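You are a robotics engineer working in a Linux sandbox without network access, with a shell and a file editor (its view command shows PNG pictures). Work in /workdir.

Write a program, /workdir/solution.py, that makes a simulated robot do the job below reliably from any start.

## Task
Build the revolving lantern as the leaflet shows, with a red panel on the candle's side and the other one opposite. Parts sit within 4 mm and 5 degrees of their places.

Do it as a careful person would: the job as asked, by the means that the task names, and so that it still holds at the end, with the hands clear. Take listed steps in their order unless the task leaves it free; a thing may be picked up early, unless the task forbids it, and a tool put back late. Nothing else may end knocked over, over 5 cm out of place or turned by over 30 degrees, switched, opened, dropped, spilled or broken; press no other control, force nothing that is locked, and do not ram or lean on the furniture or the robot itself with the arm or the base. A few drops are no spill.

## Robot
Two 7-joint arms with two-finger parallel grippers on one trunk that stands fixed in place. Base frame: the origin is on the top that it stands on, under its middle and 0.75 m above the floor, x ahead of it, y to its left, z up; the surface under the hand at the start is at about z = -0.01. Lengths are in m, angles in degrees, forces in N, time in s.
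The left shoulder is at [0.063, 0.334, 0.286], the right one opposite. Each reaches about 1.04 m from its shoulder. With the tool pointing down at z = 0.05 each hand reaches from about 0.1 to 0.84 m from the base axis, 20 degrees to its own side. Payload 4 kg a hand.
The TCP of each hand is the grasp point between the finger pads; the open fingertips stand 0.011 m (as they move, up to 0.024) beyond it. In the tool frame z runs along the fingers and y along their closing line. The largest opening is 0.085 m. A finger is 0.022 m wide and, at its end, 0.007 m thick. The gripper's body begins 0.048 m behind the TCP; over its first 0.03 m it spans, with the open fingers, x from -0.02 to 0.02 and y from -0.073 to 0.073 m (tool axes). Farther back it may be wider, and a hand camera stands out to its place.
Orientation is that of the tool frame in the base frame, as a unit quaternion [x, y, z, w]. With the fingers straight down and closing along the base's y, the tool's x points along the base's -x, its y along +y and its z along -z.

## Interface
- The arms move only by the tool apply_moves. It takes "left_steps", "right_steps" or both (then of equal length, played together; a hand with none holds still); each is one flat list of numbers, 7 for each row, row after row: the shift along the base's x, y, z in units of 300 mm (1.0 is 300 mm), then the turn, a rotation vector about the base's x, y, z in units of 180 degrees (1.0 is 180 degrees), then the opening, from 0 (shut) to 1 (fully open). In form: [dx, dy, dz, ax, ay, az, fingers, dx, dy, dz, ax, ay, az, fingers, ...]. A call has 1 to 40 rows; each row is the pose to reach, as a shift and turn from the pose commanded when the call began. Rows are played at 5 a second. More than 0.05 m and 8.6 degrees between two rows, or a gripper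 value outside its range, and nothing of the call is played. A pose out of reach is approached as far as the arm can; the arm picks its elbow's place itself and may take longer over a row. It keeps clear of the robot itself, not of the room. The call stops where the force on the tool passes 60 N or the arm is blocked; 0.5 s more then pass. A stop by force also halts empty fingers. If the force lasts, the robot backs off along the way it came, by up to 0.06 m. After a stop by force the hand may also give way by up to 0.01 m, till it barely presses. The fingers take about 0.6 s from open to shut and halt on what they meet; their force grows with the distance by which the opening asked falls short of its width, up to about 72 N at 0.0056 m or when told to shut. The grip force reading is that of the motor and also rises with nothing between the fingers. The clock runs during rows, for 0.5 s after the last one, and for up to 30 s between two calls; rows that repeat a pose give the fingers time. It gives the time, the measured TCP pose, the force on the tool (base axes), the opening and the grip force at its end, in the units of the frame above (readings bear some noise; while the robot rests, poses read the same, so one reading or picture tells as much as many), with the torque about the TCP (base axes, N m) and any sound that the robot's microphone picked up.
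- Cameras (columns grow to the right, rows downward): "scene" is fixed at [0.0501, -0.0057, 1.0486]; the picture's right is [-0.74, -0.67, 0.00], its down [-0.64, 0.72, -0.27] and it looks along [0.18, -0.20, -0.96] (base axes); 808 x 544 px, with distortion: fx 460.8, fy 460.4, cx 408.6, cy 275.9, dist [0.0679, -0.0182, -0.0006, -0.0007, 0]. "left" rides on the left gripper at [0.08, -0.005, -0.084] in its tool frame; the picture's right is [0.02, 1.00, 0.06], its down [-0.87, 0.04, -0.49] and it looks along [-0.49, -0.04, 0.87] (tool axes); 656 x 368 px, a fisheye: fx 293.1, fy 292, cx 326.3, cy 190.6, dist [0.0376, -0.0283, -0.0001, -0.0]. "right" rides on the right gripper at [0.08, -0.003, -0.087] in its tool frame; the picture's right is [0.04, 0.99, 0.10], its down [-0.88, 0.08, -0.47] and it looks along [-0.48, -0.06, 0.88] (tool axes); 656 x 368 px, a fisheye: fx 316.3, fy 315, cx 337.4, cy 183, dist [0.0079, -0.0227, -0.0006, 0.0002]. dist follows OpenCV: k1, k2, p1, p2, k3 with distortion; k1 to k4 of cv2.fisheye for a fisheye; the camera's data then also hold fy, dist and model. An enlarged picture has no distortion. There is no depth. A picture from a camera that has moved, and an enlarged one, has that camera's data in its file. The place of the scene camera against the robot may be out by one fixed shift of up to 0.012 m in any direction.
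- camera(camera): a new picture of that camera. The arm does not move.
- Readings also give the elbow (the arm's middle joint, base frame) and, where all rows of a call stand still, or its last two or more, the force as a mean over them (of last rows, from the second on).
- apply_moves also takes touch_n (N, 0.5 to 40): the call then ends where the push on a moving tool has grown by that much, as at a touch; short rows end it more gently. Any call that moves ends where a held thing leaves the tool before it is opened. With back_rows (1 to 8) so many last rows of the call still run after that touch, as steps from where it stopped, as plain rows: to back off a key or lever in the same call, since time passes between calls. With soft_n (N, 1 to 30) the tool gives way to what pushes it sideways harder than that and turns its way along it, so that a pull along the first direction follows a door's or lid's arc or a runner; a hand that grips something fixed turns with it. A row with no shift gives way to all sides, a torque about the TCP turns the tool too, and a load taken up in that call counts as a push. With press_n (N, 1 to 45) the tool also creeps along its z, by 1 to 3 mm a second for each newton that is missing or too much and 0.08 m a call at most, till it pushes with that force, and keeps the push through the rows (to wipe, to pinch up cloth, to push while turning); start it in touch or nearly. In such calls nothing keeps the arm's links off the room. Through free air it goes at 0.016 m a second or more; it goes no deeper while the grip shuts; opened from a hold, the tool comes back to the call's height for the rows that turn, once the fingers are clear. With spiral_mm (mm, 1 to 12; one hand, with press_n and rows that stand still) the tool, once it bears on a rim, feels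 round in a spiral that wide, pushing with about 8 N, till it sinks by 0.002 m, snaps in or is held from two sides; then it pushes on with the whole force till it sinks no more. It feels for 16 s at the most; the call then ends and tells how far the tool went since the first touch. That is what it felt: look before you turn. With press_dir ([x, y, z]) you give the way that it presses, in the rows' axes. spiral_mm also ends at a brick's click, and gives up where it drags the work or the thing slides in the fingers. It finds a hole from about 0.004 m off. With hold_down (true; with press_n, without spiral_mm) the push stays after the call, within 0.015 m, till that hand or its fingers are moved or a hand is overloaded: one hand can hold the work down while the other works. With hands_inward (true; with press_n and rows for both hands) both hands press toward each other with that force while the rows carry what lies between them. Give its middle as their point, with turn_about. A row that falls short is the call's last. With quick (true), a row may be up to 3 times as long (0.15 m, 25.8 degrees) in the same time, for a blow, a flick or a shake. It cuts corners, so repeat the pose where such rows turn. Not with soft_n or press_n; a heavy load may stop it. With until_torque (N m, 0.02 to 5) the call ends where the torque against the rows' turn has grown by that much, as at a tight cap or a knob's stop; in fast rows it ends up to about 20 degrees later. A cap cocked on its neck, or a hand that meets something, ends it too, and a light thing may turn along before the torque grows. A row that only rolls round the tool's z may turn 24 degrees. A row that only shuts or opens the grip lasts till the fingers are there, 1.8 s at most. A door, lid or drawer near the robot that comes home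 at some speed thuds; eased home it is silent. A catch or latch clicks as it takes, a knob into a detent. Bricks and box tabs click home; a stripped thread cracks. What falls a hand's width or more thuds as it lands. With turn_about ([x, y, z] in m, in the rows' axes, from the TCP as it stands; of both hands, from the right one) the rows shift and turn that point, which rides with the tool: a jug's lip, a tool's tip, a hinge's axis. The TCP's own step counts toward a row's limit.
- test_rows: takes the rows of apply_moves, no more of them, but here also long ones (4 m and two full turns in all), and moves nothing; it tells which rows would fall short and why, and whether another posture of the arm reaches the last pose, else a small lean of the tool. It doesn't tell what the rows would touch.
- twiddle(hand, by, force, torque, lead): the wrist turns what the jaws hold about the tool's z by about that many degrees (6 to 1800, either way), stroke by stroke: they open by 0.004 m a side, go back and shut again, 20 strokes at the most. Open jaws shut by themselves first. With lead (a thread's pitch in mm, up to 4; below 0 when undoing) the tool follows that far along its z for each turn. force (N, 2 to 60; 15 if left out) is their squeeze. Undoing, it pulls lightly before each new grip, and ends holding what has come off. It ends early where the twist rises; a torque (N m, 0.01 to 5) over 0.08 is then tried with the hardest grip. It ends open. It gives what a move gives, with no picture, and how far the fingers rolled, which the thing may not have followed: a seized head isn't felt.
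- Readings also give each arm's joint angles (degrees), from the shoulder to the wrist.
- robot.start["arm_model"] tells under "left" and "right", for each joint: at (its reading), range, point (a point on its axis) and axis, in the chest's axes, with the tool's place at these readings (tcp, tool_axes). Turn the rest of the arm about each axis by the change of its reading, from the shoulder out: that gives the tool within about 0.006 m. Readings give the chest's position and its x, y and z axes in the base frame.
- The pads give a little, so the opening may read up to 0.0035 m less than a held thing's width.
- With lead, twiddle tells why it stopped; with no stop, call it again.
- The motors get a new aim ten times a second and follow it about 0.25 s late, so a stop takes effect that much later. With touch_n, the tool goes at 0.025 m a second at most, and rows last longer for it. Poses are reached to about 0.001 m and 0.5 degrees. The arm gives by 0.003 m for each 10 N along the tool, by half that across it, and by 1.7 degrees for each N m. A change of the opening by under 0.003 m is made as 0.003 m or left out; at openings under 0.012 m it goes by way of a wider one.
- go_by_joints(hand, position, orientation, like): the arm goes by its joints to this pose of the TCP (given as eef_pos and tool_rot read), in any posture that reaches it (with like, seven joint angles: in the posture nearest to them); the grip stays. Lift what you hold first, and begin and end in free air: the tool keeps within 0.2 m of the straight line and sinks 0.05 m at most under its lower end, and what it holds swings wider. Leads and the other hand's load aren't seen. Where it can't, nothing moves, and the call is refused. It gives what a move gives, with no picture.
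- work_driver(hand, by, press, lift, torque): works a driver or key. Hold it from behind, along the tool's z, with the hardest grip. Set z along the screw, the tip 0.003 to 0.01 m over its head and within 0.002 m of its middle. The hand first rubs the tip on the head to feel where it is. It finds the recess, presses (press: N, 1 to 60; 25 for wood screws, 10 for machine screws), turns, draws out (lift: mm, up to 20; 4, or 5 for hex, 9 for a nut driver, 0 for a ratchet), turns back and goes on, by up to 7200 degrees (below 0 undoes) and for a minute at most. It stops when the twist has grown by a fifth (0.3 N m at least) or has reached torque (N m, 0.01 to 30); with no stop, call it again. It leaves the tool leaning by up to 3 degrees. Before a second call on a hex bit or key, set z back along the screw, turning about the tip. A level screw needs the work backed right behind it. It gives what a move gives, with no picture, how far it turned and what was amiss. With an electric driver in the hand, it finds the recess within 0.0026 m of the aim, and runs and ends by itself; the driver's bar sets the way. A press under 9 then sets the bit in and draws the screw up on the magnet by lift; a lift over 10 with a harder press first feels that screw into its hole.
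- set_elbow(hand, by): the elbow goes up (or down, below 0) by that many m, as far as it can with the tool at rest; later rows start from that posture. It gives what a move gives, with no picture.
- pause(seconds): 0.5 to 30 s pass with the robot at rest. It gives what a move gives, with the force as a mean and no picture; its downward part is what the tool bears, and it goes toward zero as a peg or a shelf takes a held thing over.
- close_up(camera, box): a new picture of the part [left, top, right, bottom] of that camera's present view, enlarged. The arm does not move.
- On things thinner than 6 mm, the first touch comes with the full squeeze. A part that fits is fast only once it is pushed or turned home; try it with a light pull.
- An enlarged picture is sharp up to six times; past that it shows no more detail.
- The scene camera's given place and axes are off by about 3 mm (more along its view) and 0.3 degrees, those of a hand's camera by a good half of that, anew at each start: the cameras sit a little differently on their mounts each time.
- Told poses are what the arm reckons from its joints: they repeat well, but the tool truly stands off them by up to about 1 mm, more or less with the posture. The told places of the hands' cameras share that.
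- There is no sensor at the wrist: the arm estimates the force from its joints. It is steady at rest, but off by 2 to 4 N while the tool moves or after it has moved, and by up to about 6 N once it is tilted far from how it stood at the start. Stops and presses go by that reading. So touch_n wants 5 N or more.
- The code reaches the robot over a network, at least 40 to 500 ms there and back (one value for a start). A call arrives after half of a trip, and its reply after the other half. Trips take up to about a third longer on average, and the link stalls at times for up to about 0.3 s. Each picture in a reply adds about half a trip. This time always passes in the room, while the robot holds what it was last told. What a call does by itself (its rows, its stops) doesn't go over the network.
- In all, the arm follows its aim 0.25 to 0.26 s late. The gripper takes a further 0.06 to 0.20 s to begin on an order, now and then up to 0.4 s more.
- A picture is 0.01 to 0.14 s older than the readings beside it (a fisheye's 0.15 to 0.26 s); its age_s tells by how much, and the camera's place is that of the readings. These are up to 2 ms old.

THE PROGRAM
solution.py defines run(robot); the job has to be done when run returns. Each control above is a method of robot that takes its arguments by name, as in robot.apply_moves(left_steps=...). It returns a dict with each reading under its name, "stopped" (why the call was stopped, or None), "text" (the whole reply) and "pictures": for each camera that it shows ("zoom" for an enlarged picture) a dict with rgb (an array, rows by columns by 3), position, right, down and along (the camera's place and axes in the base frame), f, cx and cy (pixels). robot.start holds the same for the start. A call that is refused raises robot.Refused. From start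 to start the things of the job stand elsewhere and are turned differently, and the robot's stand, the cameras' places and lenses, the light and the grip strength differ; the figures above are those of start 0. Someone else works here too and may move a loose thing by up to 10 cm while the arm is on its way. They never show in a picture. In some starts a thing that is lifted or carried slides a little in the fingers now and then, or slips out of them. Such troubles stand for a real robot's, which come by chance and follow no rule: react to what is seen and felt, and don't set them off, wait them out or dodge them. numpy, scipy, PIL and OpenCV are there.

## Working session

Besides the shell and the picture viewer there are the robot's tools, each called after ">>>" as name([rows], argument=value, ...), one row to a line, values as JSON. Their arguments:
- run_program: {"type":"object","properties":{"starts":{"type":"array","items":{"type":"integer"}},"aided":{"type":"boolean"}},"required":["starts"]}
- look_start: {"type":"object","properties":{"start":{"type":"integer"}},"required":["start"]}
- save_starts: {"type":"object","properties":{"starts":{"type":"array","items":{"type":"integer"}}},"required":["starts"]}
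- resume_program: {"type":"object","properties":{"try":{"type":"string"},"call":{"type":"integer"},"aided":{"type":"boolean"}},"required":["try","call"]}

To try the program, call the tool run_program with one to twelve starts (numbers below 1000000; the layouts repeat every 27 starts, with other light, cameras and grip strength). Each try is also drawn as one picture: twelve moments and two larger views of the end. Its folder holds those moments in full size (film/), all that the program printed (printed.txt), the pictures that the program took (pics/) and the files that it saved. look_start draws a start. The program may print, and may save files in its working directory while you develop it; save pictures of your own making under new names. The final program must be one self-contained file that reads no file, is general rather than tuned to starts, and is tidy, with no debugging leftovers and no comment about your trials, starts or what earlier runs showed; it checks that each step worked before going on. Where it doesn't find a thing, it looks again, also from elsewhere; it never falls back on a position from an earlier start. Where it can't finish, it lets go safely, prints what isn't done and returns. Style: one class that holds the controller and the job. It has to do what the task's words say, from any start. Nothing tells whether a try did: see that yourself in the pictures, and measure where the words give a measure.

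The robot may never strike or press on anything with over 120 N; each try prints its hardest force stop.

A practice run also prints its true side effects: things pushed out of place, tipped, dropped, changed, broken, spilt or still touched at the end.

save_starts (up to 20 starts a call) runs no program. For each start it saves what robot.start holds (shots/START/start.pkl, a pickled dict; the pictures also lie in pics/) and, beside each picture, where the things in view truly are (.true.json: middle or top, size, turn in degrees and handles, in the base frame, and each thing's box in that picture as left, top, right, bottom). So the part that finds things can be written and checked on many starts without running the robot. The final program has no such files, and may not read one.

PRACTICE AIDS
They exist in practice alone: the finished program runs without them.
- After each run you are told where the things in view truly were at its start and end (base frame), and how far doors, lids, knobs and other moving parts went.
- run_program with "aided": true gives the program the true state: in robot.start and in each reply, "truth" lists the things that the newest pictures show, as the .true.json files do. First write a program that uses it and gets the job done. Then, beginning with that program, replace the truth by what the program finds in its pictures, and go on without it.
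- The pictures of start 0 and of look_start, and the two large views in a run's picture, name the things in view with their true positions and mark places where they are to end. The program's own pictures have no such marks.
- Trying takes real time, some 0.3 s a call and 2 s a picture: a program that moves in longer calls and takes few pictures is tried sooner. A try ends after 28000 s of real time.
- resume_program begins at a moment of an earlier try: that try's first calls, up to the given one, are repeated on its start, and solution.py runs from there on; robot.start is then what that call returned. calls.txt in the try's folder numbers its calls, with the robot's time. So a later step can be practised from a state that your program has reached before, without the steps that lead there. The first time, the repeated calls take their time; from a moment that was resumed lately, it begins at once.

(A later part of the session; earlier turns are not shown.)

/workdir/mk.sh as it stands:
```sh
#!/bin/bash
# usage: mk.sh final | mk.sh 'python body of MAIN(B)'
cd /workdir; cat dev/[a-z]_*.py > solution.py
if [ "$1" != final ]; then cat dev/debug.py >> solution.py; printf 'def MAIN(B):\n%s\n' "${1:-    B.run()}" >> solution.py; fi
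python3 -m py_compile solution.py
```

```bash
cd /workdir && sed -n 441,868p dev/e_job.py
```

```text
                return
        raise RuntimeError(f"the {name} is nowhere to be seen")

    def find_again(self, name):
        """Deals with a loose thing that is not where it was."""
        trouble = f"the {name} is not where it was"
        if kind_of(name) in HANDLING:
            self.lose(name, trouble)
        self.search(name)
        raise RuntimeError(trouble)

    def refit(self, view, name, radius):
        """Updates the pose of a loose thing that should be within `radius` of its place; tells whether it is."""
        last = self.where(name)
        tipped = not upright(last)
        twist = 0 if name in ("candle", "drum") and not tipped else 5 * radius
        spread = [radius / 2, radius / 2, 0.7 * MM, *[(1.5 if tipped else 0.2) * DEG] * 2, twist, 0.004]
        count = int(np.ceil(twist / (4.5 * DEG)))
        poses = [nudged(last, np.array([0, 0, 0, 0, 0, yaw])) for yaw in sorted(np.linspace(-twist, twist, 2 * count + 1) / 2, key=abs)]
        pose, _, share = match(view, self.whole(name), poses, self.bodies(name), spread, radius)
        if share > GOOD_SHARE:
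            self.note(name, None, nudged(last, step_between(last, pose) * (1, 1, tipped, tipped, tipped, 1)))
        return share > GOOD_SHARE

    def inspect(self, name, slants, distances):
        """Close pictures of a loose thing, from a slant toward its y axis and from each of the distances."""
        middle = self.where(name) @ shift(z=0.04)
        return self.look([middle @ turn("x", slant * DEG) @ turn("z", roll * DEG) for slant in slants for roll in ROLLS],
                         distances, apply(self.where(name), 1.1 * bounds(self.whole(name))))

    def measure_base(self):
        """Finds the cup's side, and from two distances the size of the parts and the height of the table."""
        spread, rows, eyes, sides = [0.01, 0.01, 0, 0.3 * DEG, 0.3 * DEG, 0.1, 0.05], [], [], []
        for view in self.inspect("base", (0, 12, -12, 24, -24), (0.47, 0.28)):
            starts = [(size, self.where("base")) for size in np.arange(0.9, 1.11, 0.02)]
            for radius in (0.012, 0.002):
                fits = [(*match(view, scaled(MODELS["base"], size), [pose], [], spread, radius), size)
                        for size, pose in starts]
                pose, factor, share, size = max(fits, key=lambda result: result[2])
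                starts = [(size * factor, pose @ turn("z", yaw * DEG)) for yaw in (0, 90, 180, 270)]
            if share < 0.6:
                raise RuntimeError("the base is not where it was")
            eyes.append(view["camera"][:3, 3])
            rows.append(np.c_[np.eye(3), (eyes[-1] - pose[:3, 3]) / (size * factor)])
            sides.append(pose[:3, 0])
        solution, misfit = np.linalg.lstsq(np.vstack(rows), np.concatenate(eyes), rcond=None)[:2]
        if misfit.sum() > (3 * MM) ** 2 or sides[0] @ sides[1] < 0.9:
            raise RuntimeError("the two pictures of the base do not agree")
        self.table, self.size = solution[2:]
        self.note("base", None, shift(*solution[:3]) @ turn("z", heading(pose)))

    def read_post_rack(self):
        """Tells the spindle from the posts; they are numbered from the robot's left to its right."""
        view, = self.inspect("post rack", (22, -22, 10, -10), (0.36,))
        if not self.locate("post rack", [view]):
            raise RuntimeError("the post rack is not where it was")
        rack = self.where("post rack")
        seats = sorted(self.rack_seats("post rack"), key=lambda seat: -(rack @ seat)[1, 3])
        spread = [MM, MM, 0, DEG, DEG, 4 * DEG, 0]
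        likeness = {kind: np.array([fit([view], self.model(kind), rack @ seat, self.bodies(), spread)[2]
                                    for seat in seats]) for kind in ("post", "spindle")}
        self.note("spindle", "post rack", seats.pop(np.argmax(likeness["spindle"] - likeness["post"])))
        for number, seat in enumerate(seats, 1):
            self.note(f"post {number}", "post rack", seat)
        self.sorted_racks.add("post rack")

    def read_panel_rack(self):
        """Tells the two red panels from the two yellow ones."""
        view, = self.inspect("panel rack", (30, -30, 20, -20), (0.36,))
        if not self.locate("panel rack", [view]):
            raise RuntimeError("the panel rack is not where it was")
        rack, seats, greens = self.where("panel rack"), self.rack_seats("panel rack"), []
        screens = [*view["fingers"], *self.bodies(), (self.whole("panel rack")["solids"], rack)]
        paper = np.array(list(itertools.product((-36, -31, -26, 26, 31, 36), (-2, 2), range(20, 94, 4)))) * MM * self.size
        for seat in seats:
            points = apply(rack @ seat, paper)
            pixels = project(view, points[in_sight(points, view["camera"][:3, 3], screens)])
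            column, row = np.rint(pixels[in_frame(view, pixels)]).astype(int).T
            if len(row) < 10:
                raise RuntimeError("the panels are not in view")
            greens.append(np.median(view["image"][row, column, 1] / (view["image"][row, column, 0] + 1)))
        for rank, index in enumerate(np.argsort(greens)):
            self.note(f"{'red' if rank < 2 else 'yellow'} panel {rank % 2 + 1}", "panel rack", seats[index])
        self.sorted_racks.add("panel rack")

    def survey(self):
        for hand in HANDS:
            self.park(hand)
            self.calibrate(hand)
        views = [view for spot in SURVEY for view in self.overview(*spot)]
        for name, examine in (("base", self.measure_base), ("panel rack", self.read_panel_rack),
                              ("post rack", self.read_post_rack), ("crown", None), ("drum", None), ("candle", None)):
            self.search(name, views)
            if examine:
                self.persist(examine, lambda: self.search(name))

    def fit_held(self, view, name):
        """Updates how a part sits in the fingers; it counts as slid or swung only where that fits clearly better."""
        tool, thing, fits = view["tool"], self.things[name], []
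        pads, taken = tool @ shift(z=0.012), tool @ thing.first_pose
        lever = np.eye(7)
        lever[3:6, 3:6] = tool[:3, :3]
        lever[:3, 3:6] = np.cross(tool[:3, :3].T, taken[:3, 3] - pads[:3, 3]).T
        wobble = (2 if thing.kind == "crown" else 0.8) * DEG
        for doubt, slip, swing in ((0, 0.8 * MM, 0.25 * DEG), (0.04, 8 * MM, 0.25 * DEG), (0.08, 8 * MM, 4 * DEG)):
            spread = lever @ np.diag(np.array([0.5 * MM, 0.5 * MM, slip, wobble, swing, wobble, 0.01]) ** 2) @ lever.T
            turns = itertools.product((0, 0.7, -0.7, 1.5, -1.5, 2.5, -2.5), (0, 1.5, -1.5)) if swing > DEG else [(0, 0)]
            poses = [shift(z=-drop * slip) @ pads @ turn("y", y * swing) @ turn("x", x * wobble) @ inverse(pads) @ taken
                     for y, x in turns for drop in (0, 0.7, 1.4, 2.1, -0.7)]
            pose, _, share = match(view, self.model(thing.kind), poses, self.bodies(name), spread, 0.4 * slip,
                                   [(0, 0, 1), np.cross(tool[:3, 1], (0, 0, 1))])
            fits.append((share - doubt, pose))
        share, pose = max(fits, key=lambda pair: pair[0])
        if share > GOOD_SHARE:
            thing.pose = inverse(tool) @ pose

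    def fit_seated(self, view, name):
        """The pose of a part that should stand in its holder; if it isn't seen there, it is lost."""
        thing = self.things[name]
        spread = [MM, MM, MM, 1.5 * DEG, 1.5 * DEG, 3 * DEG * (HANDLING[thing.kind].symmetry <= 4), 0.006]
        poses = [self.where(name) @ turn("x", angle * DEG) for angle in (0, 1, -1, 2, -2)]
        pose, _, share = match(view, self.model(thing.kind), poses, self.bodies(name), spread, 3 * MM)
        if share < GOOD_SHARE:
            self.lose(name, f"the {name} does not stand in the {thing.holder}")
        return pose @ turn("z", heading(poses[0]) - heading(pose))

    def vantage(self, hand, name, goal):
        """The nearest pose in free air over the goal from which fingers and load leave a thing in view."""
        above, lens, options = self.raised(hand, goal), self.lens[hand], []
        model, obstacles = self.whole(name), self.obstacles(hand)
        for x, y in itertools.product((0, 0.07, -0.07, 0.14, -0.14, 0.21, -0.21), repeat=2):
            tool = shift(x, y) @ above
            camera = tool @ self.mount[hand]
            points, _ = visible_edges(model, self.where(name), camera[:3, 3])
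            screens = [(finger_solids(self.width(hand)), tool),
                       *((self.whole(part)["solids"], tool @ self.things[part].pose) for part in self.held_by(hand))]
            pixels = fisheye_pixels(lens, camera, points)
            seen = in_sight(points, camera[:3, 3], screens) & in_frame({"image": lens["rgb"]}, pixels)
            options.append((np.hypot(x, y) - min(seen.mean(), 0.55), tool))
        for _, tool in sorted(options, key=lambda option: option[0]):
            if np.isfinite(self.cost(hand, [tool], self.width(hand), obstacles)):
                return tool
        return above

    def approach(self, hand, name, goal):
        """Brings the hand to goal(), a tool pose that depends on the named thing and on the load.

        Both are looked at from free air and again from close by; gives the last picture.
        """
        self.travel(hand, self.vantage(hand, name, goal()))
        for radius in (0.015, 0.003):
            view = self.snap_things(hand, name, *self.held_by(hand))
            for part in self.held_by(hand):
                self.fit_held(view, part)
            if not self.refit(view, name, radius):
                self.find_again(name)
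            for pose in self.way_out(goal(), self.load(hand))[::-1] if radius > 0.01 else ():
                self.go(hand, pose)
            self.go(hand, goal())
        return view

    # ---- taking and setting down

    def shut_on(self, hand, name, pose, side_width=None):
        """Shuts the fingers on a part at this pose; if they don't get it, opens them again."""
        width = side_width or self.top_width(name)
        self.set_fingers(hand, 0.0)
        if abs(self.width(hand) - width) > 2 * MM:
            self.set_fingers(hand, max(width, self.width(hand)) + PLAY)
            self.lose(name, f"the fingers did not shut on the {name} as they should")
        self.note(name, hand, inverse(self.aim[hand]) @ pose, side_width)

    def reach(self, hand, name, tool):
        """Moves the open fingers round a part."""
        start = self.aim[hand]
        if self.feel_down(hand, tool) > 2.5 * MM:
            self.go(hand, start)
            raise RuntimeError(f"the fingers met something on the way to the {name}")

    def grasp(self, hand, name, grip, side_width=None):
        """Takes hold of a part where it is."""
        thing = self.things[name]
        top = bounds(self.model(thing.kind))[:, 2].max() - HANDLING[thing.kind].pad_end * self.size
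        self.set_fingers(hand, (side_width or self.top_width(name)) + PLAY)
        view = self.approach(hand, thing.holder or name, lambda: backed_off(self.where(name) @ grip, self.where(name), top + 0.015))
        pose = self.fit_seated(view, name) if thing.holder else self.where(name)
        self.go(hand, backed_off(pose @ grip, self.where(name), top + 0.008))
        self.reach(hand, name, pose @ grip)
        self.shut_on(hand, name, pose, side_width)

    def scoop(self, name):
        """Takes a panel that lies aslant on something: tips it up by a raised edge and shuts the fingers on that edge."""
        if self.where(name)[2, 1] < 0:
            self.note(name, None, self.where(name) @ turn("z", np.pi))
        pose, obstacles, options = self.where(name), self.obstacles(name), []
        for hand, (cost, under, tipped, grip) in itertools.product(HANDS, scoops(self.size)):
            tools = [pose @ under, pose @ under @ shift(z=-0.04), pose @ tipped @ grip, shift(z=0.2) @ pose @ tipped @ grip]
            options.append((cost + self.cost(hand, tools, SCOOP_OPENING, obstacles) + grip[2, 0], hand, under, tipped, grip))
        hand, under, tipped, grip = cheapest(options, f"no finger gets under the {name}")
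        self.set_fingers(hand, SCOOP_OPENING)
        self.approach(hand, name, lambda: self.where(name) @ under @ shift(z=-0.035))
        pose = self.where(name)
        self.reach(hand, name, pose @ under)
        self.go(hand, pose @ tipped @ grip, 4 * MM)
        self.set_fingers(hand, 0.0)
        self.go(hand, shift(z=0.02) @ self.aim[hand], 6 * MM)
        self.shut_on(hand, name, self.aim[hand] @ inverse(grip), self.top_width(name))

    def plan_offer(self, name, goal):
        """A pose in mid-air for the hand that holds a part from the side, such that the other hand gets at the part's top."""
        thing, obstacles, options = self.things[name], self.obstacles(name), []
        giver, taker = thing.holder, OTHER[thing.holder]
        plans = [(cost + self.best_turn(taker, name, goal, grip)[0], grip) for cost, grip in grips(thing.kind, self.size, True)]
        spins = np.linspace(0, 2 * np.pi, min(4, HANDLING[thing.kind].symmetry), endpoint=False)
        for (cost, grip), spin in itertools.product(sorted(plans, key=lambda plan: plan[0])[:7], spins):
            meeting = thing.pose @ turn("z", spin) @ grip
            leftward, up = SIDES[giver] * unit(meeting[:3, 2] - (0, 0, 1)), -unit(meeting[:3, 2] + (1e-6, 0, 1))
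            vee = block_diag([np.cross(leftward, up), leftward, up], 1)
            for x, pitch, yaw in itertools.product((0.32, 0.42), (0, -25), (0, 25, -25)):
                tool = shift(x, 0, self.table + 0.33) @ turn("z", yaw * DEG) @ turn("y", pitch * DEG) @ vee
                effort = self.cost(taker, [tool @ meeting, tool @ meeting @ shift(z=-0.08)], self.top_width(name) + PLAY, obstacles,
                                   arm_balls(giver, tool, thing.side_width + PLAY))
                options.append((cost + effort + self.cost(giver, [tool, tool @ shift(z=-0.08)], thing.side_width, obstacles), tool))
        return cheapest(options, f"the hands can't pass the {name} between them")[0]

    def hand_over(self, name, goal):
        """Passes a part that is held from the side to the other hand, which first looks how it sits."""
        thing = self.things[name]
        giver, taker = thing.holder, OTHER[thing.holder]
        self.travel(giver, self.plan_offer(name, goal))
        self.set_fingers(taker, self.top_width(name) + PLAY)
        with self.keeping_steady(giver):
            tool, model = self.aim[giver], self.model(thing.kind)
            corners = apply(self.where(name), bounds(model))
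            sights = [shift(*corners.mean(0)) @ turn("z", side * DEG) @ turn("y", slant * DEG) @ turn("z", roll * DEG)
                      for slant in (65, 45) for side in ROLLS for roll in ROLLS[::3]]
            sights = [sight for sight in sights if abs(sight[:3, 2] @ tool[:3, 1]) > 0.6
                      and in_sight(corners, apply(sight, (0, 0, 0.28)), [(finger_solids(self.width(giver)), tool)]).mean() > 0.45]
            view, = self.look(sights, [0.28], 1.4 * corners - 0.4 * corners.mean(0))
            spread = block_diag(*[tool[:3, :3]] * 2, 1) * (8 * MM, MM, 8 * MM, DEG, 8 * DEG, DEG, 0.003)
            pads = tool @ shift(z=0.015)
            poses = [pads @ turn("y", angle * DEG) @ inverse(pads) @ self.where(name) for angle in sorted(range(-24, 25, 2), key=abs)]
            pose, _, share = match(view, model, poses, [], spread @ spread.T, 0.02, tool[:3, ::2].T)
            if share < GOOD_SHARE:
                raise RuntimeError(f"the {name} is not seen in the {giver} hand")
            thing.pose = inverse(tool) @ pose
            _, grip = cheapest(self.plan_grips(name, goal), f"the {taker} hand does not get at the {name}")
            self.travel(taker, backed_off(pose @ grip, pose, 0.08))
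            self.reach(taker, name, pose @ grip)
            self.shut_on(taker, name, pose)
        self.set_fingers(giver, thing.side_width + PLAY)
        self.go(giver, tool @ shift(z=-0.08), 0.01)

    def rack_follows(self, hand, seat):
        """Lifts the gripped part a little and tells whether the post rack comes along; if so, sets it back."""
        low, rack, lift = self.aim[hand], self.where("post rack"), 0.01
        self.go(hand, shift(z=lift) @ low, 3 * MM)
        view = self.snap_things(hand, "post rack")
        poses = [rack, *(shift(z=lift) @ rack @ seat @ turn("y", angle * DEG) @ inverse(seat) for angle in (0, 1.3, -1.3, 2.6, -2.6))]
        fits = [fit([view], self.whole("post rack"), pose, self.bodies("post rack"),
                    [2 * MM, 2 * MM, 2 * MM, DEG, DEG, 2 * DEG, 0], reach=8) for pose in poses]
        pose = max(fits, key=lambda result: result[2])[0]
        follows = (pose @ seat - rack @ seat)[2, 3] > 0.4 * lift
        if follows:
            self.feel_down(hand, low, 2 * MM)
        return follows

    def plan_bracing(self, name, plans):
        """Picks a grip on a tight part, and a pose in which the other hand's shut fingers bear on the rack beside it."""
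        rack, x = self.where("post rack"), self.things[name].pose[0, 3] / (MM * self.size)
        spots = [rack @ self.seat(at, 0, DECK) for at in (x - 75, x + 75) if abs(at) < 110]
        obstacles, options = self.obstacles("post rack") + [(self.whole(part)["solids"], self.where(part))
                                                            for part in self.held_by("post rack")], []
        for cost, hand, grip in plans:
            puller = np.vstack([arm_balls(hand, shift(z=up) @ self.where(name) @ grip, 0.035) for up in (0, 0.05, 0.1)])
            for spot, yaw, tilt in itertools.product(spots, ROLLS, (35, -35, 45, -45)):
                brace = (spot @ turn("z", yaw * DEG) @ DOWN @ turn("y", tilt * DEG)
                         @ shift(np.sign(tilt) * 9 * MM, 0, 1.5 * MM - fingertips(0)))
                tools = [brace @ shift(z=-back) for back in (0, 0.1, 0.24)]
                options.append((cost + self.cost(OTHER[hand], tools, 0, obstacles, puller), hand, grip, brace))
        return cheapest(options, "the two hands find no room at the post rack")

    def draw_out(self, hand, name, brace):
        """Draws a tight part out of the rack with a steady pull, while the other hand holds the rack down."""
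        helper, start = OTHER[hand], self.tool(hand)[2, 3]
        self.set_fingers(helper, 0.0)
        with self.keeping_steady(hand):
            self.travel(helper, brace @ shift(z=-0.24))
        standoff = self.aim[helper]
        try:
            self.go(helper, shift(z=0.012) @ brace)
            if abs(self.feel_down(helper, shift(z=-0.008) @ brace, 2 * MM) - 0.008) > 0.006:
                raise RuntimeError("the helping hand missed the post rack")
            self.play(helper, np.zeros((8, 6)), press_n=30, press_dir=[0, 0, -1], hold_down=True)
            self.aim[helper] = self.tool(helper)
            pull = float(np.clip(0.4 * self.readings[f"{hand}_gripper_force"], 8, 18))
            for _ in range(90):
                self.play(hand, np.zeros((40, 6)), press_n=pull, press_dir=[0, 0, 1])
                self.aim[hand] = self.tool(hand)
                self.check_load(hand)
                if self.aim[hand][2, 3] > start + 0.03:
                    return
            raise RuntimeError(f"the {name} does not come out of the rack")
        finally:
            self.move(helper, shift(z=0.012) @ self.aim[helper], 4 * MM)
            self.move(helper, standoff)
            self.park(helper)

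    def take(self, name, goal):
        """Picks a part up: by its top, so that it can be set down at the goal, or from the side if it lies."""
        source, pose = self.things[name], self.where(name)
        if source.kind == "panel" and abs(pose[2, 1]) > 0.8:
            self.scoop(name)
        elif source.kind in SIDE_HOLDS and lean(pose) > 60 * DEG and (plans := self.plan_side_grips(name)):
            _, hand, grip, width = plans[0]
            self.grasp(hand, name, grip, width)
        else:
            plans = self.plan_grips(name, goal)
            hand, grip = cheapest(plans, f"no hand can carry the {name} to its place")
            self.grasp(hand, name, grip)
            if source.holder == "post rack" and self.rack_follows(hand, source.pose):
                self.set_fingers(hand, self.top_width(name) + PLAY)
                self.things[name] = source
                hand, grip, brace = self.plan_bracing(name, plans)
                self.grasp(hand, name, grip)
                self.draw_out(hand, name, brace)
        hand = self.things[name].holder
        self.go(hand, shift(*0.025 * (pose if lean(pose) < 40 * DEG else np.eye(4))[:3, 2]) @ self.aim[hand], 6 * MM)

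    def feel_in(self, hand, goal, guided):
        """Lowers the load to the goal; where it lands on a rim, lifts it and tries close by. Gives the height that is left."""
        across = unit(goal[:3, 1] * (1, 1, 0))
        for x, y in PECKS:
            aside = shift(*MM * (x * np.cross(across, (0, 0, 1)) + y * across)) @ goal
            if x or y:
                self.go(hand, shift(z=4 * MM) @ self.aim[hand])
                self.go(hand, shift(z=(self.aim[hand] - goal)[2, 3]) @ aside)
            left = self.feel_down(hand, aside, 2.5 * MM)
            if left < guided:
                break
        return left

    def insert(self, hand, name, holder, seat):
        """Lowers the held part into its seat, lets go, and checks that it sits there."""
        thing, handling = self.things[name], HANDLING[kind_of(name)]
        spin = self.best_turn(hand, name, self.where(holder) @ seat, inverse(thing.pose))[1]

        def goal():
            return self.where(holder) @ seat @ spin @ inverse(thing.pose)

        self.approach(hand, holder, lambda: shift(z=handling.entry * self.size + 0.012) @ goal())
        left = self.feel_in(hand, shift(z=-0.7 * MM) @ goal(), handling.guided)
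        self.check_load(hand)
        if left > handling.guided:
            raise RuntimeError(f"the {name} stopped {left / MM:.0f} mm short of its seat")
        self.set_fingers(hand, self.top_width(name) + PLAY)
        self.note(name, holder, seat)
        self.go(hand, shift(z=0.06) @ self.aim[hand], 0.015)
        view = self.snap_things(hand, holder)
        self.refit(view, holder, 0.004)
        self.fit_seated(view, name)

    def persist(self, action, remedy=None, tries=8):
        """Does an action; where it did not work, applies the remedy and does it again."""
        for attempt in range(1, tries + 1):
            try:
                return action()
            except RuntimeError as trouble:
                if attempt == tries:
                    raise
                print(f"{trouble}; trying again")
                if remedy:
                    remedy()

    def recover(self, name, seats):
        """Looks for a lost part: in the seats, pairs of holder and pose, that it may have fallen into, then on the table."""
        for holder, seat in seats:
            view, = self.inspect(holder, (22, -22, 10, -10), (0.36,))
            if not self.refit(view, holder, 0.015):
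                self.find_again(holder)
            self.note(name, holder, seat)
            last_seen = self.last_seen[name]
            try:
                self.fit_seated(view, name)
                return
            except RuntimeError:
                self.last_seen[name] = last_seen
        self.search_fallen(name)

    def build_in(self, name, seat):
        home = self.things[name]

        def carry():
            if name not in self.things:
                self.recover(name, [(home.holder, home.pose), ("base", seat)][not home.holder:])
            if self.things[name].holder not in (*HANDS, "base"):
                self.take(name, self.where("base") @ seat)
            if self.things[name].side_width:
                self.hand_over(name, self.where("base") @ seat)
            if self.things[name].holder != "base":
                self.insert(self.things[name].holder, name, "base", seat)

        self.persist(carry)

    def steps(self):
        """The leaflet's steps, as pairs of a part and its seat on the base."""
        yield "candle", self.seat(CUP, 0, DECK)
        yield "spindle", self.seat(0, 0, DECK)
        yield "drum", self.seat(0, 0, DECK + 33.5)
        corners = sorted((self.seat(i * CORNER, j * CORNER, DECK) for i, j in QUADRANTS),
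                         key=lambda seat: np.linalg.norm((self.where("base") @ seat)[:3, 3] - SHOULDERS["right"]))
        for number, seat in enumerate(corners, 1):
            yield f"post {number}", seat
        sides = {"yellow panel 1": 0, "yellow panel 2": 180, "red panel 1": -90, "red panel 2": 90}
        for name in sorted(sides, key=lambda name: -np.linalg.norm(self.where(name)[:3, 3] - SHOULDERS["right"])):
            yield name, self.seat(0, CORNER, DECK, sides[name] * DEG)
        yield "crown", self.seat(0, 0, DECK + 110)

    def run(self):
        self.survey()
        for name, seat in self.steps():
            self.build_in(name, seat)
        for hand in HANDS:
            self.park(hand)


def run(robot):
    LanternBuilder(robot).run()
```

```bash
cd /workdir && cat dev/debug.py dev/dry2.py dev/dry.py tmp/testdrop.sh tmp/main_drop.py dev/sum.py tmp/ed.py
```

```text
# ======== development wrapper
import pickle,time,traceback,inspect
np.set_printoptions(precision=1,suppress=True,linewidth=200)
_LOG=dict(views=[],fits=[],calls=[]);_F=open('log.txt','w');_B=[None];_DROP=[];_T0=time.time()
def _say(*a):
    print(f"{_B[0].readings['time_s']:6.1f}",*a,file=_F,flush=True)
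class _Robot:
    def __init__(s,r): s.r=r;s.start=r.start if 'left' in r.start.get('pictures',{}) and 'right' in r.start['pictures'] else {**r.pause(seconds=0.5),'pictures':{h:r.camera(camera=h)['pictures'][h] for h in HANDS}};s.Refused=r.Refused;s.last=None
    def __getattr__(s,n):
        def f(**kw):
            for h in HANDS:
                if _DROP and h+'_steps' in kw and _DROP[0] in _B[0].held_by(h) and 'press_n' not in kw:
                    R=np.array(kw[h+'_steps']).reshape(-1,7);d=np.cumsum(np.linalg.norm(np.diff(np.vstack([[0,0,0],R[:,:3]*.3]),axis=0),axis=1))
                    if d[-1]>_DROP[1]:
                        i=np.argmax(d>_DROP[1]);R=np.vstack([R,R[-1:],R[-1:]])[:i+3];R[i:,6]=(_B[0].width(h)+.014)/.085;kw[h+'_steps']=R.ravel().tolist();_say('  INJECT',_DROP[0],_B[0].aim[h][:3,3]*1000+R[i,:3]*300);_DROP.clear()
                        _B[0].aim[h]=nudged(_B[0].aim[h],R[-1,:6]*([.3]*3+[np.pi]*3));kw.pop('touch_n',0)
                    else: _DROP[1]-=d[-1]
            r=getattr(s.r,n)(**kw);s.last=r;s.kw=kw;_LOG['calls'].append(n)
            if r.get('stopped'): _say('  STOP',n,r['stopped'])
            x=[l for l in r['text'].split('\n') if not l.startswith(('left','right','time_s','chest'))]
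            if x and n not in('close_up','camera'): _say('  TEXT',' / '.join(x)[:300])
            return r
        return f
_match=match;_fit=fit;_depth=[0]
def _rec(fn,view,model,p0,a,k,res):
    view=view[0] if isinstance(view,list) else view
    who=inspect.stack()[2];tag=who.function;nm=who.frame.f_locals.get('name','')
    _LOG['fits'].append(dict(view=view['id'],tag=tag,name=nm,fn=fn,model=model,args=a,kw=k,res=res,p0=p0))
    if tag not in('locate','measure_base'):
        d=step_between(p0,res[0]);_say(f"   fit#{len(_LOG['fits'])-1} v{view['id']} {tag} {nm} share {res[2]:.2f} size {res[1]:.3f} d",d[:3]*1000,d[3:]/DEG)
def match(view,model,*a,**k):
    _depth[0]+=1;res=_match(view,model,*a,**k);_depth[0]-=1;_rec('match',view,model,a[0][0],a,k,res);return res
def fit(view,model,*a,**k):
    res=_fit(view,model,*a,**k)
    if not _depth[0]: _rec('fit',view,model,a[0],a,k,res)
    return res
_find=find_stray
def find_stray(views,*a):
    _depth[0]+=1;r=_find(views,*a);_depth[0]-=1;nm=inspect.stack()[1].frame.f_locals['name'];c=apply(r[1],bounds(a[0]).mean(0))
    T=min([t for v in views for t in _LOG['views'][v['id']]['truth'] or [] if t['name'].endswith(kind_of(nm))],key=lambda t:np.linalg.norm(c-t['centre']),default=None)
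    _LOG.setdefault('strays',[]).append(dict(views=[v['id'] for v in views],args=pickle.loads(pickle.dumps(a)),res=r,name=nm,known=[apply(_B[0].where(n),bounds(a[0]).mean(0)) for n in _B[0].things if kind_of(n)==kind_of(nm)]))
    _say(f"   stray#{len(_LOG['strays'])-1} v{views[0]['id']} {nm} merit {r[0]:.2f} lean {lean(r[1])/DEG:.0f}",*([T.get('tilt'),np.rint((c-T['centre'])*1000)] if T else []));return r
def _fmt(v):
    if isinstance(v,np.ndarray) and v.shape==(4,4): return f'<{v[0,3]*1000:.1f} {v[1,3]*1000:.1f} {v[2,3]*1000:.1f} y{heading(v)/DEG:.1f} t{np.degrees(np.arcsin(v[2,0])):.1f}>'
    if isinstance(v,(float,np.floating)): return f'{v:.4f}'
    if isinstance(v,(str,int,bool,np.bool_)) or v is None: return str(v)
    return '.'
def _wrap(n):
    g=getattr(LanternBuilder,n)
    def f(self,*a,**k):
        if n=='build_in':
            pickle.dump({k:v for k,v in self.__dict__.items() if k not in('robot','readings')},open(f"state_{len(_LOG['calls'])}.pkl",'wb'))
            _say('=====',a[0],'call',len(_LOG['calls']),'real',round(time.time()-_T0))
        try: r=g(self,*a,**k)
        except RuntimeError as e: _say(' !',n,e);raise
        x=''
        if n in('set_fingers','feel_down'): x=f"w {self.readings[a[0]+'_gripper_width']} g {self.readings[a[0]+'_gripper_force']} F {self.readings[a[0]+'_force']} e {step_between(self.aim[a[0]],self.tool(a[0]))*([1000]*3+[57.3]*3)}"
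        if n=='follow' and not a[1]: return
        if n in('swing','follow'): x=f"q {self.readings[a[0]+'_joint angles']} dq {abs(posture(a[0],self.aim[a[0]])*JOINT_SIGNS[a[0]]/DEG-self.readings[a[0]+'_joint angles']).max():.0f}"
        if n=='locate' and r: x=_fmt(self.where(a[0]))
        if n=='measure_base': x=f'size {self.size:.4f} table {self.table:.4f} '+_fmt(self.where('base'))
        _say(' ',n,*map(_fmt,a),'->',_fmt(r),x);return r
    setattr(LanternBuilder,n,f)
for _n in 'build_in swing follow set_fingers feel_down locate measure_base rack_follows grasp insert draw_out calibrate recover take scoop hand_over grasp_from_side search'.split():
    if hasattr(LanternBuilder,_n): _wrap(_n)
_snap=LanternBuilder.snap
def _snap2(self,hand,points):
    v=_snap(self,hand,points);v['id']=len(_LOG['views']);r=self.robot.last
    cv2.imwrite(f"v{v['id']}.png",r['pictures']['zoom']['rgb'][:,:,::-1])
    _LOG['views'].append(dict({k:x for k,x in v.items() if k!='image'},truth=r.get('truth'),box=self.robot.kw['box'],told=camera_pose(r['pictures']['zoom']),t=self.readings['time_s'],points=points[::10],size=self.size,table=self.table))
    return v
LanternBuilder.snap=_snap2
def run(robot):
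    B=_B[0]=LanternBuilder(_Robot(robot))
    try: MAIN(B)
    except Exception: print(traceback.format_exc()[-700:]);_say(traceback.format_exc())
    _LOG['lens']={h:{k:v for k,v in p.items() if k!='rgb'} for h,p in B.lens.items()};_LOG['mount']=B.mount;_LOG['told']=B.told_mount
    pickle.dump(_LOG,open('log.pkl','wb'));print('real',round(time.time()-_T0),'cpu',round(time.process_time()))
# dry run of the recovery on the poses found in run 018
exec(open('/workdir/dev/dry.py').read().split("\nif __name__")[0])
exec(open('/workdir/dev/drops.py').read().split('\n',1)[1].split("if __name__")[0])
_match=match
for L,d,t in dropped(sys.argv[1]):
    if t is None: continue
    vs=[getview(L,i) for i in d['views']];name=d['name']
    for v in vs: v['fingers']=[v['fingers']]
    B=dry(0,0);seat=dict(B.steps())[name];B.things=pickle.loads(d['things']);B.size=vs[0]['size'];B.table=vs[0]['table'];m=B.model(kind_of(name))
    al=dict(zip(B.things,B.bodies()));blocks=[al.pop(n) for n in('base','post rack','panel rack')];t0=time.time();match=_match
    sh,P=find_stray(vs,m,np.r_[d['last'][:2,3],B.table],blocks,[*al.values(),STAND]);e=(apply(P,bounds(m).mean(0))-t['centre'])*1000
    B.note(name,None,P);match=lambda v,m,p,*a:(p[0],1,1);t1=time.time();B.grasping=True;B.check_load=lambda h:0
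    def shut(h,n,p,w=None): B.set_fingers(h,0.);B.readings[h+'_gripper_width']=B.robot.w[h]=w or B.top_width(n);B.note(n,h,inverse(B.aim[h])@p,w)
    B.shut_on=shut
    try:
        for h in HANDS: B.park(h)
        B.take(name,B.where('base')@seat)
        if B.things[name].side_width: B.notes.append('side');B.hand_over(name,B.where('base')@seat)
        B.insert(B.things[name].holder,name,'base',seat)
    except RuntimeError as x: B.notes.append('FAIL '+str(x))
    print(L['run'][-2:],name,'%.2f'%sh,np.rint(e),round(lean(P)/DEG),t['tilt'],round(t1-t0),round(time.time()-t1),*B.notes,flush=True)
# kinematic dry run of the whole job with a perfect fake robot:  dry.py first count [jitter]
exec(open('/workdir/dev/plantest.py').read().split("if __name__")[0])
class Fake:
    class Refused(Exception): pass
    def __init__(s,B): s.B=B;s.P={h:B.tool(h) for h in HANDS};s.w={h:.085 for h in HANDS};s.next=None
    def out(s,stopped=None):
        r=dict(stopped=stopped)
        for h in HANDS: r.update({h+'_eef_pos':s.P[h][:3,3],h+'_tool_rot':Rotation.from_matrix(s.P[h][:3,:3]).as_quat(),h+'_gripper_width':s.w[h],h+'_gripper_force':40,h+'_joint angles':posture(h,s.P[h])*JOINT_SIGNS[h]/DEG})
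        return r
    def apply_moves(s,**k):
        for h in HANDS:
            if h+'_steps' in k:
                R=np.array(k[h+'_steps']).reshape(-1,7);assert len(R)<=40
                Ps=[s.P[h]]+[nudged(s.P[h],r[:6]*([.3]*3+[np.pi]*3)) for r in R]
                for a,b in zip(Ps,Ps[1:]):
                    d=step_between(a,b);assert np.linalg.norm(d[:3])<=.05 and np.linalg.norm(d[3:])<=8.6*DEG,d
                if k.get('press_dir')==[0,0,1]: Ps[-1]=shift(z=.04)@Ps[-1]
                s.P[h]=Ps[-1];o=R[-1,6]*.085
                if o>0: s.w[h]=o;s.__dict__['shut'+h]=False
                elif not s.__dict__.get('shut'+h): s.w[h]=max(0,s.w[h]-.016) if s.w[h]<.05 and s.B.grasping else 0;s.__dict__['shut'+h]=True
        return s.out()
    def go_by_joints(s,hand,position,orientation,like):
        s.P[hand]=shift(*position);s.P[hand][:3,:3]=Rotation.from_quat(orientation).as_matrix();return s.out()
class Dry(LanternBuilder):
    grasping=False
    def snap(s,hand,points): return dict(hand=hand,tool=s.aim[hand])
    def refit(s,*a): return True
    def fit_held(s,*a): pass
    def fit_seated(s,v,name,*a): return s.where(name)
    def rack_follows(s,hand,seat): return s.held_by(hand)==['post 4']
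    def grasp(s,hand,name,grip,*a,**k):
        s.grasping=True;super().grasp(hand,name,grip,*a,**k);s.grasping=False
        s.notes.append(f"{name[:2]}:{hand[0]}{np.degrees(np.arcsin(s.aim[hand][2,0])):.0f}")
    def feel_down(s,hand,goal,stride=.004):
        if s.opening[hand]==0 and not s.held_by(hand): s.move(hand,shift(z=.008)@goal);return .008
        return super().feel_down(hand,goal,stride)
    def follow(s,hand,path):
        if path: s.chk(hand,path,'L')
        super().follow(hand,path)
    def swing(s,hand,goal):
        s.chk(hand,joint_path(hand,s.aim[hand],goal,14),'J');super().swing(hand,goal)
    def chk(s,hand,path,t):
        o=arm_balls(OTHER[hand],s.aim[OTHER[hand]],.08);ld=s.load(hand,6);r=[]
        for T in path[1:-1]:
            b=np.vstack([arm_balls(hand,T,s.width(hand)),np.c_[apply(T,ld),0*ld[:,0]]]);r.append((clearance(b,s.bodies(hand)),clearance(b,[STAND]),gap(b,o),clearance(b,[BACK])+.03))
        if t=='J' and len(ld): s.notes.append('(J)')
        if r and np.min(r)<.012: s.notes.append(f'{t}{np.rint(np.min(r,0)*1000).astype(int)}')
def dry(k,jit):
    B=from_truth(k%14);B.__class__=Dry;B.robot=Fake(B);B.notes=[];B.sorted_racks={'post rack','panel rack'};rng=np.random.default_rng(k)
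    for n in B.held_by(None) if jit else ():
        for _ in range(30):
            P=nudged(B.where(n),np.r_[rng.uniform(-jit,jit,2),0,0,0,rng.uniform(-1,1)*(3 if n in('crown','base') else .3)])
            pts=apply(P,bounds(B.whole(n),7))
            if clearance(np.c_[pts,0*pts[:,0]],[STAND,*B.bodies(n)])>.012 and pts[:,0].max()<.45: B.note(n,None,P);break
    return B
if __name__=='__main__':
  a,n=int(sys.argv[1]),int(sys.argv[2]);jit=float(sys.argv[3]) if sys.argv[3:] else 0
  for k in range(a,a+n):
    B=dry(k,jit);t0=time.time()
    try:
        for h in HANDS: B.park(h)
        for sp in SURVEY: B.overview(*sp)
        for name,seat in B.steps():
            if name in B.things: B.insert(B.take(name,B.where('base')@seat),name,'base',seat)
    except RuntimeError as e: B.notes.append('FAIL '+str(e))
    print(k,*B.notes,round(time.time()-t0),flush=True)
./mk.sh "$(cat tmp/main_drop.py)"; sed -i 's/tries=8/tries=4/; s/print(f"{trouble}; trying again")/pass/; s/key=lambda spot: np.linalg.norm(spot - last\[:2, 3\])))/key=lambda spot: np.linalg.norm(spot - last[:2, 3])))[:2]/' solution.py
    B.survey();rng=np.random.default_rng(int(B.size*1e7))
    for name,seat in list(B.steps()):
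        if name in('post 1','post 4','yellow panel 1','red panel 2') or (kind_of(name) in('panel','crown') and 0): continue
        _DROP[:]=[name,rng.uniform(0.12,0.4)]
        if kind_of(name) in('panel','crown'):
            B.insert=lambda hand,name,*a,home=B.things[name]: LanternBuilder.insert(B,hand,name,home.holder,home.pose) if home.holder else None
        try: B.build_in(name,seat)
        except RuntimeError as e:
            print(name,e);_DROP.clear();B.things.pop(name,0)
            for h in HANDS: B.park(h);B.set_fingers(h,0.085)
import sys,re,glob
for pat in sys.argv[1:]:
  for d in sorted(glob.glob(f'/workdir/runs/{pat}')):
    out=[];cur=None;sh={}
    for l in open(d+'/log.txt'):
        w=l.split()
        if '=====' in l:
            m=re.search(r'===== (.*) call (\d+)',l);out.append(f"| {''.join(x[:2] for x in m[1].split())}@{m[2]}")
        elif 'fit#' in l:
            m=re.search(r'fit#(\d+) v\d+ (\w+) (.*) share (\S+) size \S+ d \[(.*?)\] \[(.*?)\]',l);dd=[float(x) for x in m[5].split()];rr=[float(x) for x in m[6].split()]
            if m[2]=='fit_held':
                H=sh.setdefault('h',[]);H.append((float(m[4])-0.04*len(H),m,dd,rr))
                if len(H)<3: continue
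                _,m,dd,rr=max(sh.pop('h'),key=lambda x:x[0])
            if m[2] in('fit_held','refit','fit_seated','calibrate','hand_over') and not(m[2]=='fit_seated' and float(m[4])<0.35):
                if float(m[4])<0.6: out.append(f'low({m[2][-4:]}#{m[1]} {m[4]})')
                if m[2]!='calibrate' and (max(map(abs,dd))>(2.5 if m[2]!='fit_seated' else 1.5) or max(map(abs,rr[:2]))>2.5): out.append(f'mov({m[2][-4:]}#{m[1]} {" ".join(m[5].split())} r{max(map(abs,rr))})')
        elif ' feel_down ' in l and '0.0025 ->' in l: out.append(f"{w[2][0]}{float(l.split('->')[1].split()[0])*1000:.1f}")
        elif ' ! ' in l:
            t='!slip' if 'slipped' in l else '!'+' '.join(w[3:])
            if out[-1:]!=[t]: out.append(t)
        elif 'STOP' in l and 'as much as was asked' not in l: out.append('STOP@'+w[0]+l.split(':',1)[1][:32].rstrip())
        elif 'measure_base ->' in l: out.append(f's{w[5]} z{w[7]}')
        elif 'stray#' in l: out.append('S'+w[1][5:]+'('+' '.join(l.split('merit')[1].replace('lean','').replace('. ',' ').replace('.]',']').split())+')')
        elif w[1:2] in(['scoop'],['hand_over'],['grasp_from_side']): out.append(w[1][:5].upper())
        elif ' draw_out ' in l: out.append('drawn')
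        elif re.match(r'\w*Error|.*Refused',l): out.append(l.strip()[:150])
        if re.match(r' *\d+\.\d ',l): T=w[0]
    print(d.split('/')[-1],T,' '.join(out))
import re
def sub(f,a,b,n=1):
    s=open('/workdir/dev/'+f).read();assert s.count(a)>=1,('missing',a[:60]);assert n==0 or s.count(a)==n,('many',a[:60],s.count(a));open('/workdir/dev/'+f,'w').write(s.replace(a,b))
def method(name,new,f='e_job.py',indent='    '):
    s=open('/workdir/dev/'+f).read()
    m=re.search(rf'^{indent}def {name}\(.*?(?=^\n+(?:{indent})?[^ \n]|\Z)',s,re.S|re.M);assert m,name
    open('/workdir/dev/'+f,'w').write(s[:m.start()]+(new.strip('\n')+'\n' if new else '')+(s[m.end():] if new else s[m.end():].lstrip('\n')))
def func(f,name,new): method(name,new,f,'')
```

```bash
cd /workdir && export OMP_NUM_THREADS=1 OPENBLAS_NUM_THREADS=1 && sed -i "s/if name in B.things: B.insert(B.take(name,B.where('base')@seat),name,'base',seat)/if name in B.things: B.take(name,B.where('base')@seat);B.insert(B.things[name].holder,name,'base',seat)/" dev/dry.py && (timeout 500 python3 dev/dry.py 0 7 > tmp/d1.txt 2>&1 & timeout 500 python3 dev/dry.py 7 7 > tmp/d2.txt 2>&1; wait; cat tmp/d1.txt tmp/d2.txt)
```

```text
0 ca:l36 sp:l12 dr:r12 po:r-24 po:r12 po:l-0 po:l12 po:r12 re:r-12 ye:r12 ye:r-24 re:r-36 cr:r12 26
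1 ca:r24 J[103  11 149  34] sp:r12 dr:l12 po:l-12 po:l12 po:l12 po:l12 po:r12 re:r-0 ye:r-0 ye:r12 re:r-0 cr:r12 26
2 ca:l12 sp:r12 dr:l12 po:l-24 po:r12 po:r-0 po:r12 po:r12 re:r-0 ye:r-0 ye:r-0 re:r12 cr:r12 27
3 ca:l12 sp:r-0 dr:l12 po:r12 po:r-0 po:r12 po:r-0 po:r-0 re:r12 ye:r24 ye:r24 re:r-36 cr:r12 28
4 ca:l-12 sp:r-0 dr:l12 po:r12 po:r12 po:r12 po:r12 po:r12 re:r12 ye:r-0 ye:r-0 re:r-0 cr:r12 26
5 ca:l12 sp:l-46 dr:r12 po:l-0 po:l-12 po:l-12 po:l-24 J[ 80   8 159  41] po:r36 L[106   9  30 226] re:l12 ye:l12 ye:l12 re:l12 cr:r12 23
6 ca:l24 sp:r-0 dr:l24 po:r24 po:r12 po:r12 po:r12 po:r12 re:r12 ye:r-36 ye:l36 re:l-46 cr:r12 27
7 ca:r-12 sp:r-12 dr:r12 po:r-12 po:r-12 po:r-0 po:r12 po:r12 re:r12 ye:r-12 ye:r-12 re:r-24 cr:r12 28
8 ca:r-12 sp:r-12 dr:r12 po:r-24 po:l12 po:r-0 po:r-0 po:r-0 re:r-12 ye:r-12 ye:r-12 re:r24 cr:r-12 25
9 ca:l12 sp:l-12 dr:l12 po:l-0 po:l12 po:l24 po:l-12 po:r24 re:r-0 ye:r-0 ye:r-0 re:r-0 cr:r12 26
10 ca:l24 sp:r-0 dr:l12 po:r-12 po:r-0 po:r-0 po:r-12 po:r12 re:r-12 ye:r-12 ye:r-12 re:r-36 cr:r12 28
11 ca:l12 sp:r12 dr:l12 po:r-24 po:r12 po:r-0 po:r-0 po:r-0 re:r24 ye:r-12 ye:r-0 re:r12 cr:r12 25
12 ca:r-24 sp:r12 dr:l12 po:l-12 po:l12 po:l12 po:l12 po:r12 re:r-12 ye:r-12 ye:r-12 re:l24 cr:r12 27
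13 ca:l-12 sp:r24 dr:l12 po:l-24 po:l-24 po:r12 po:r12 po:r12 re:r-0 ye:r12 ye:l12 re:l12 cr:r-12 24
```

```bash
cd /workdir && ./mk.sh && cp -r dev dev_bak019
```

```text
(no output)
```

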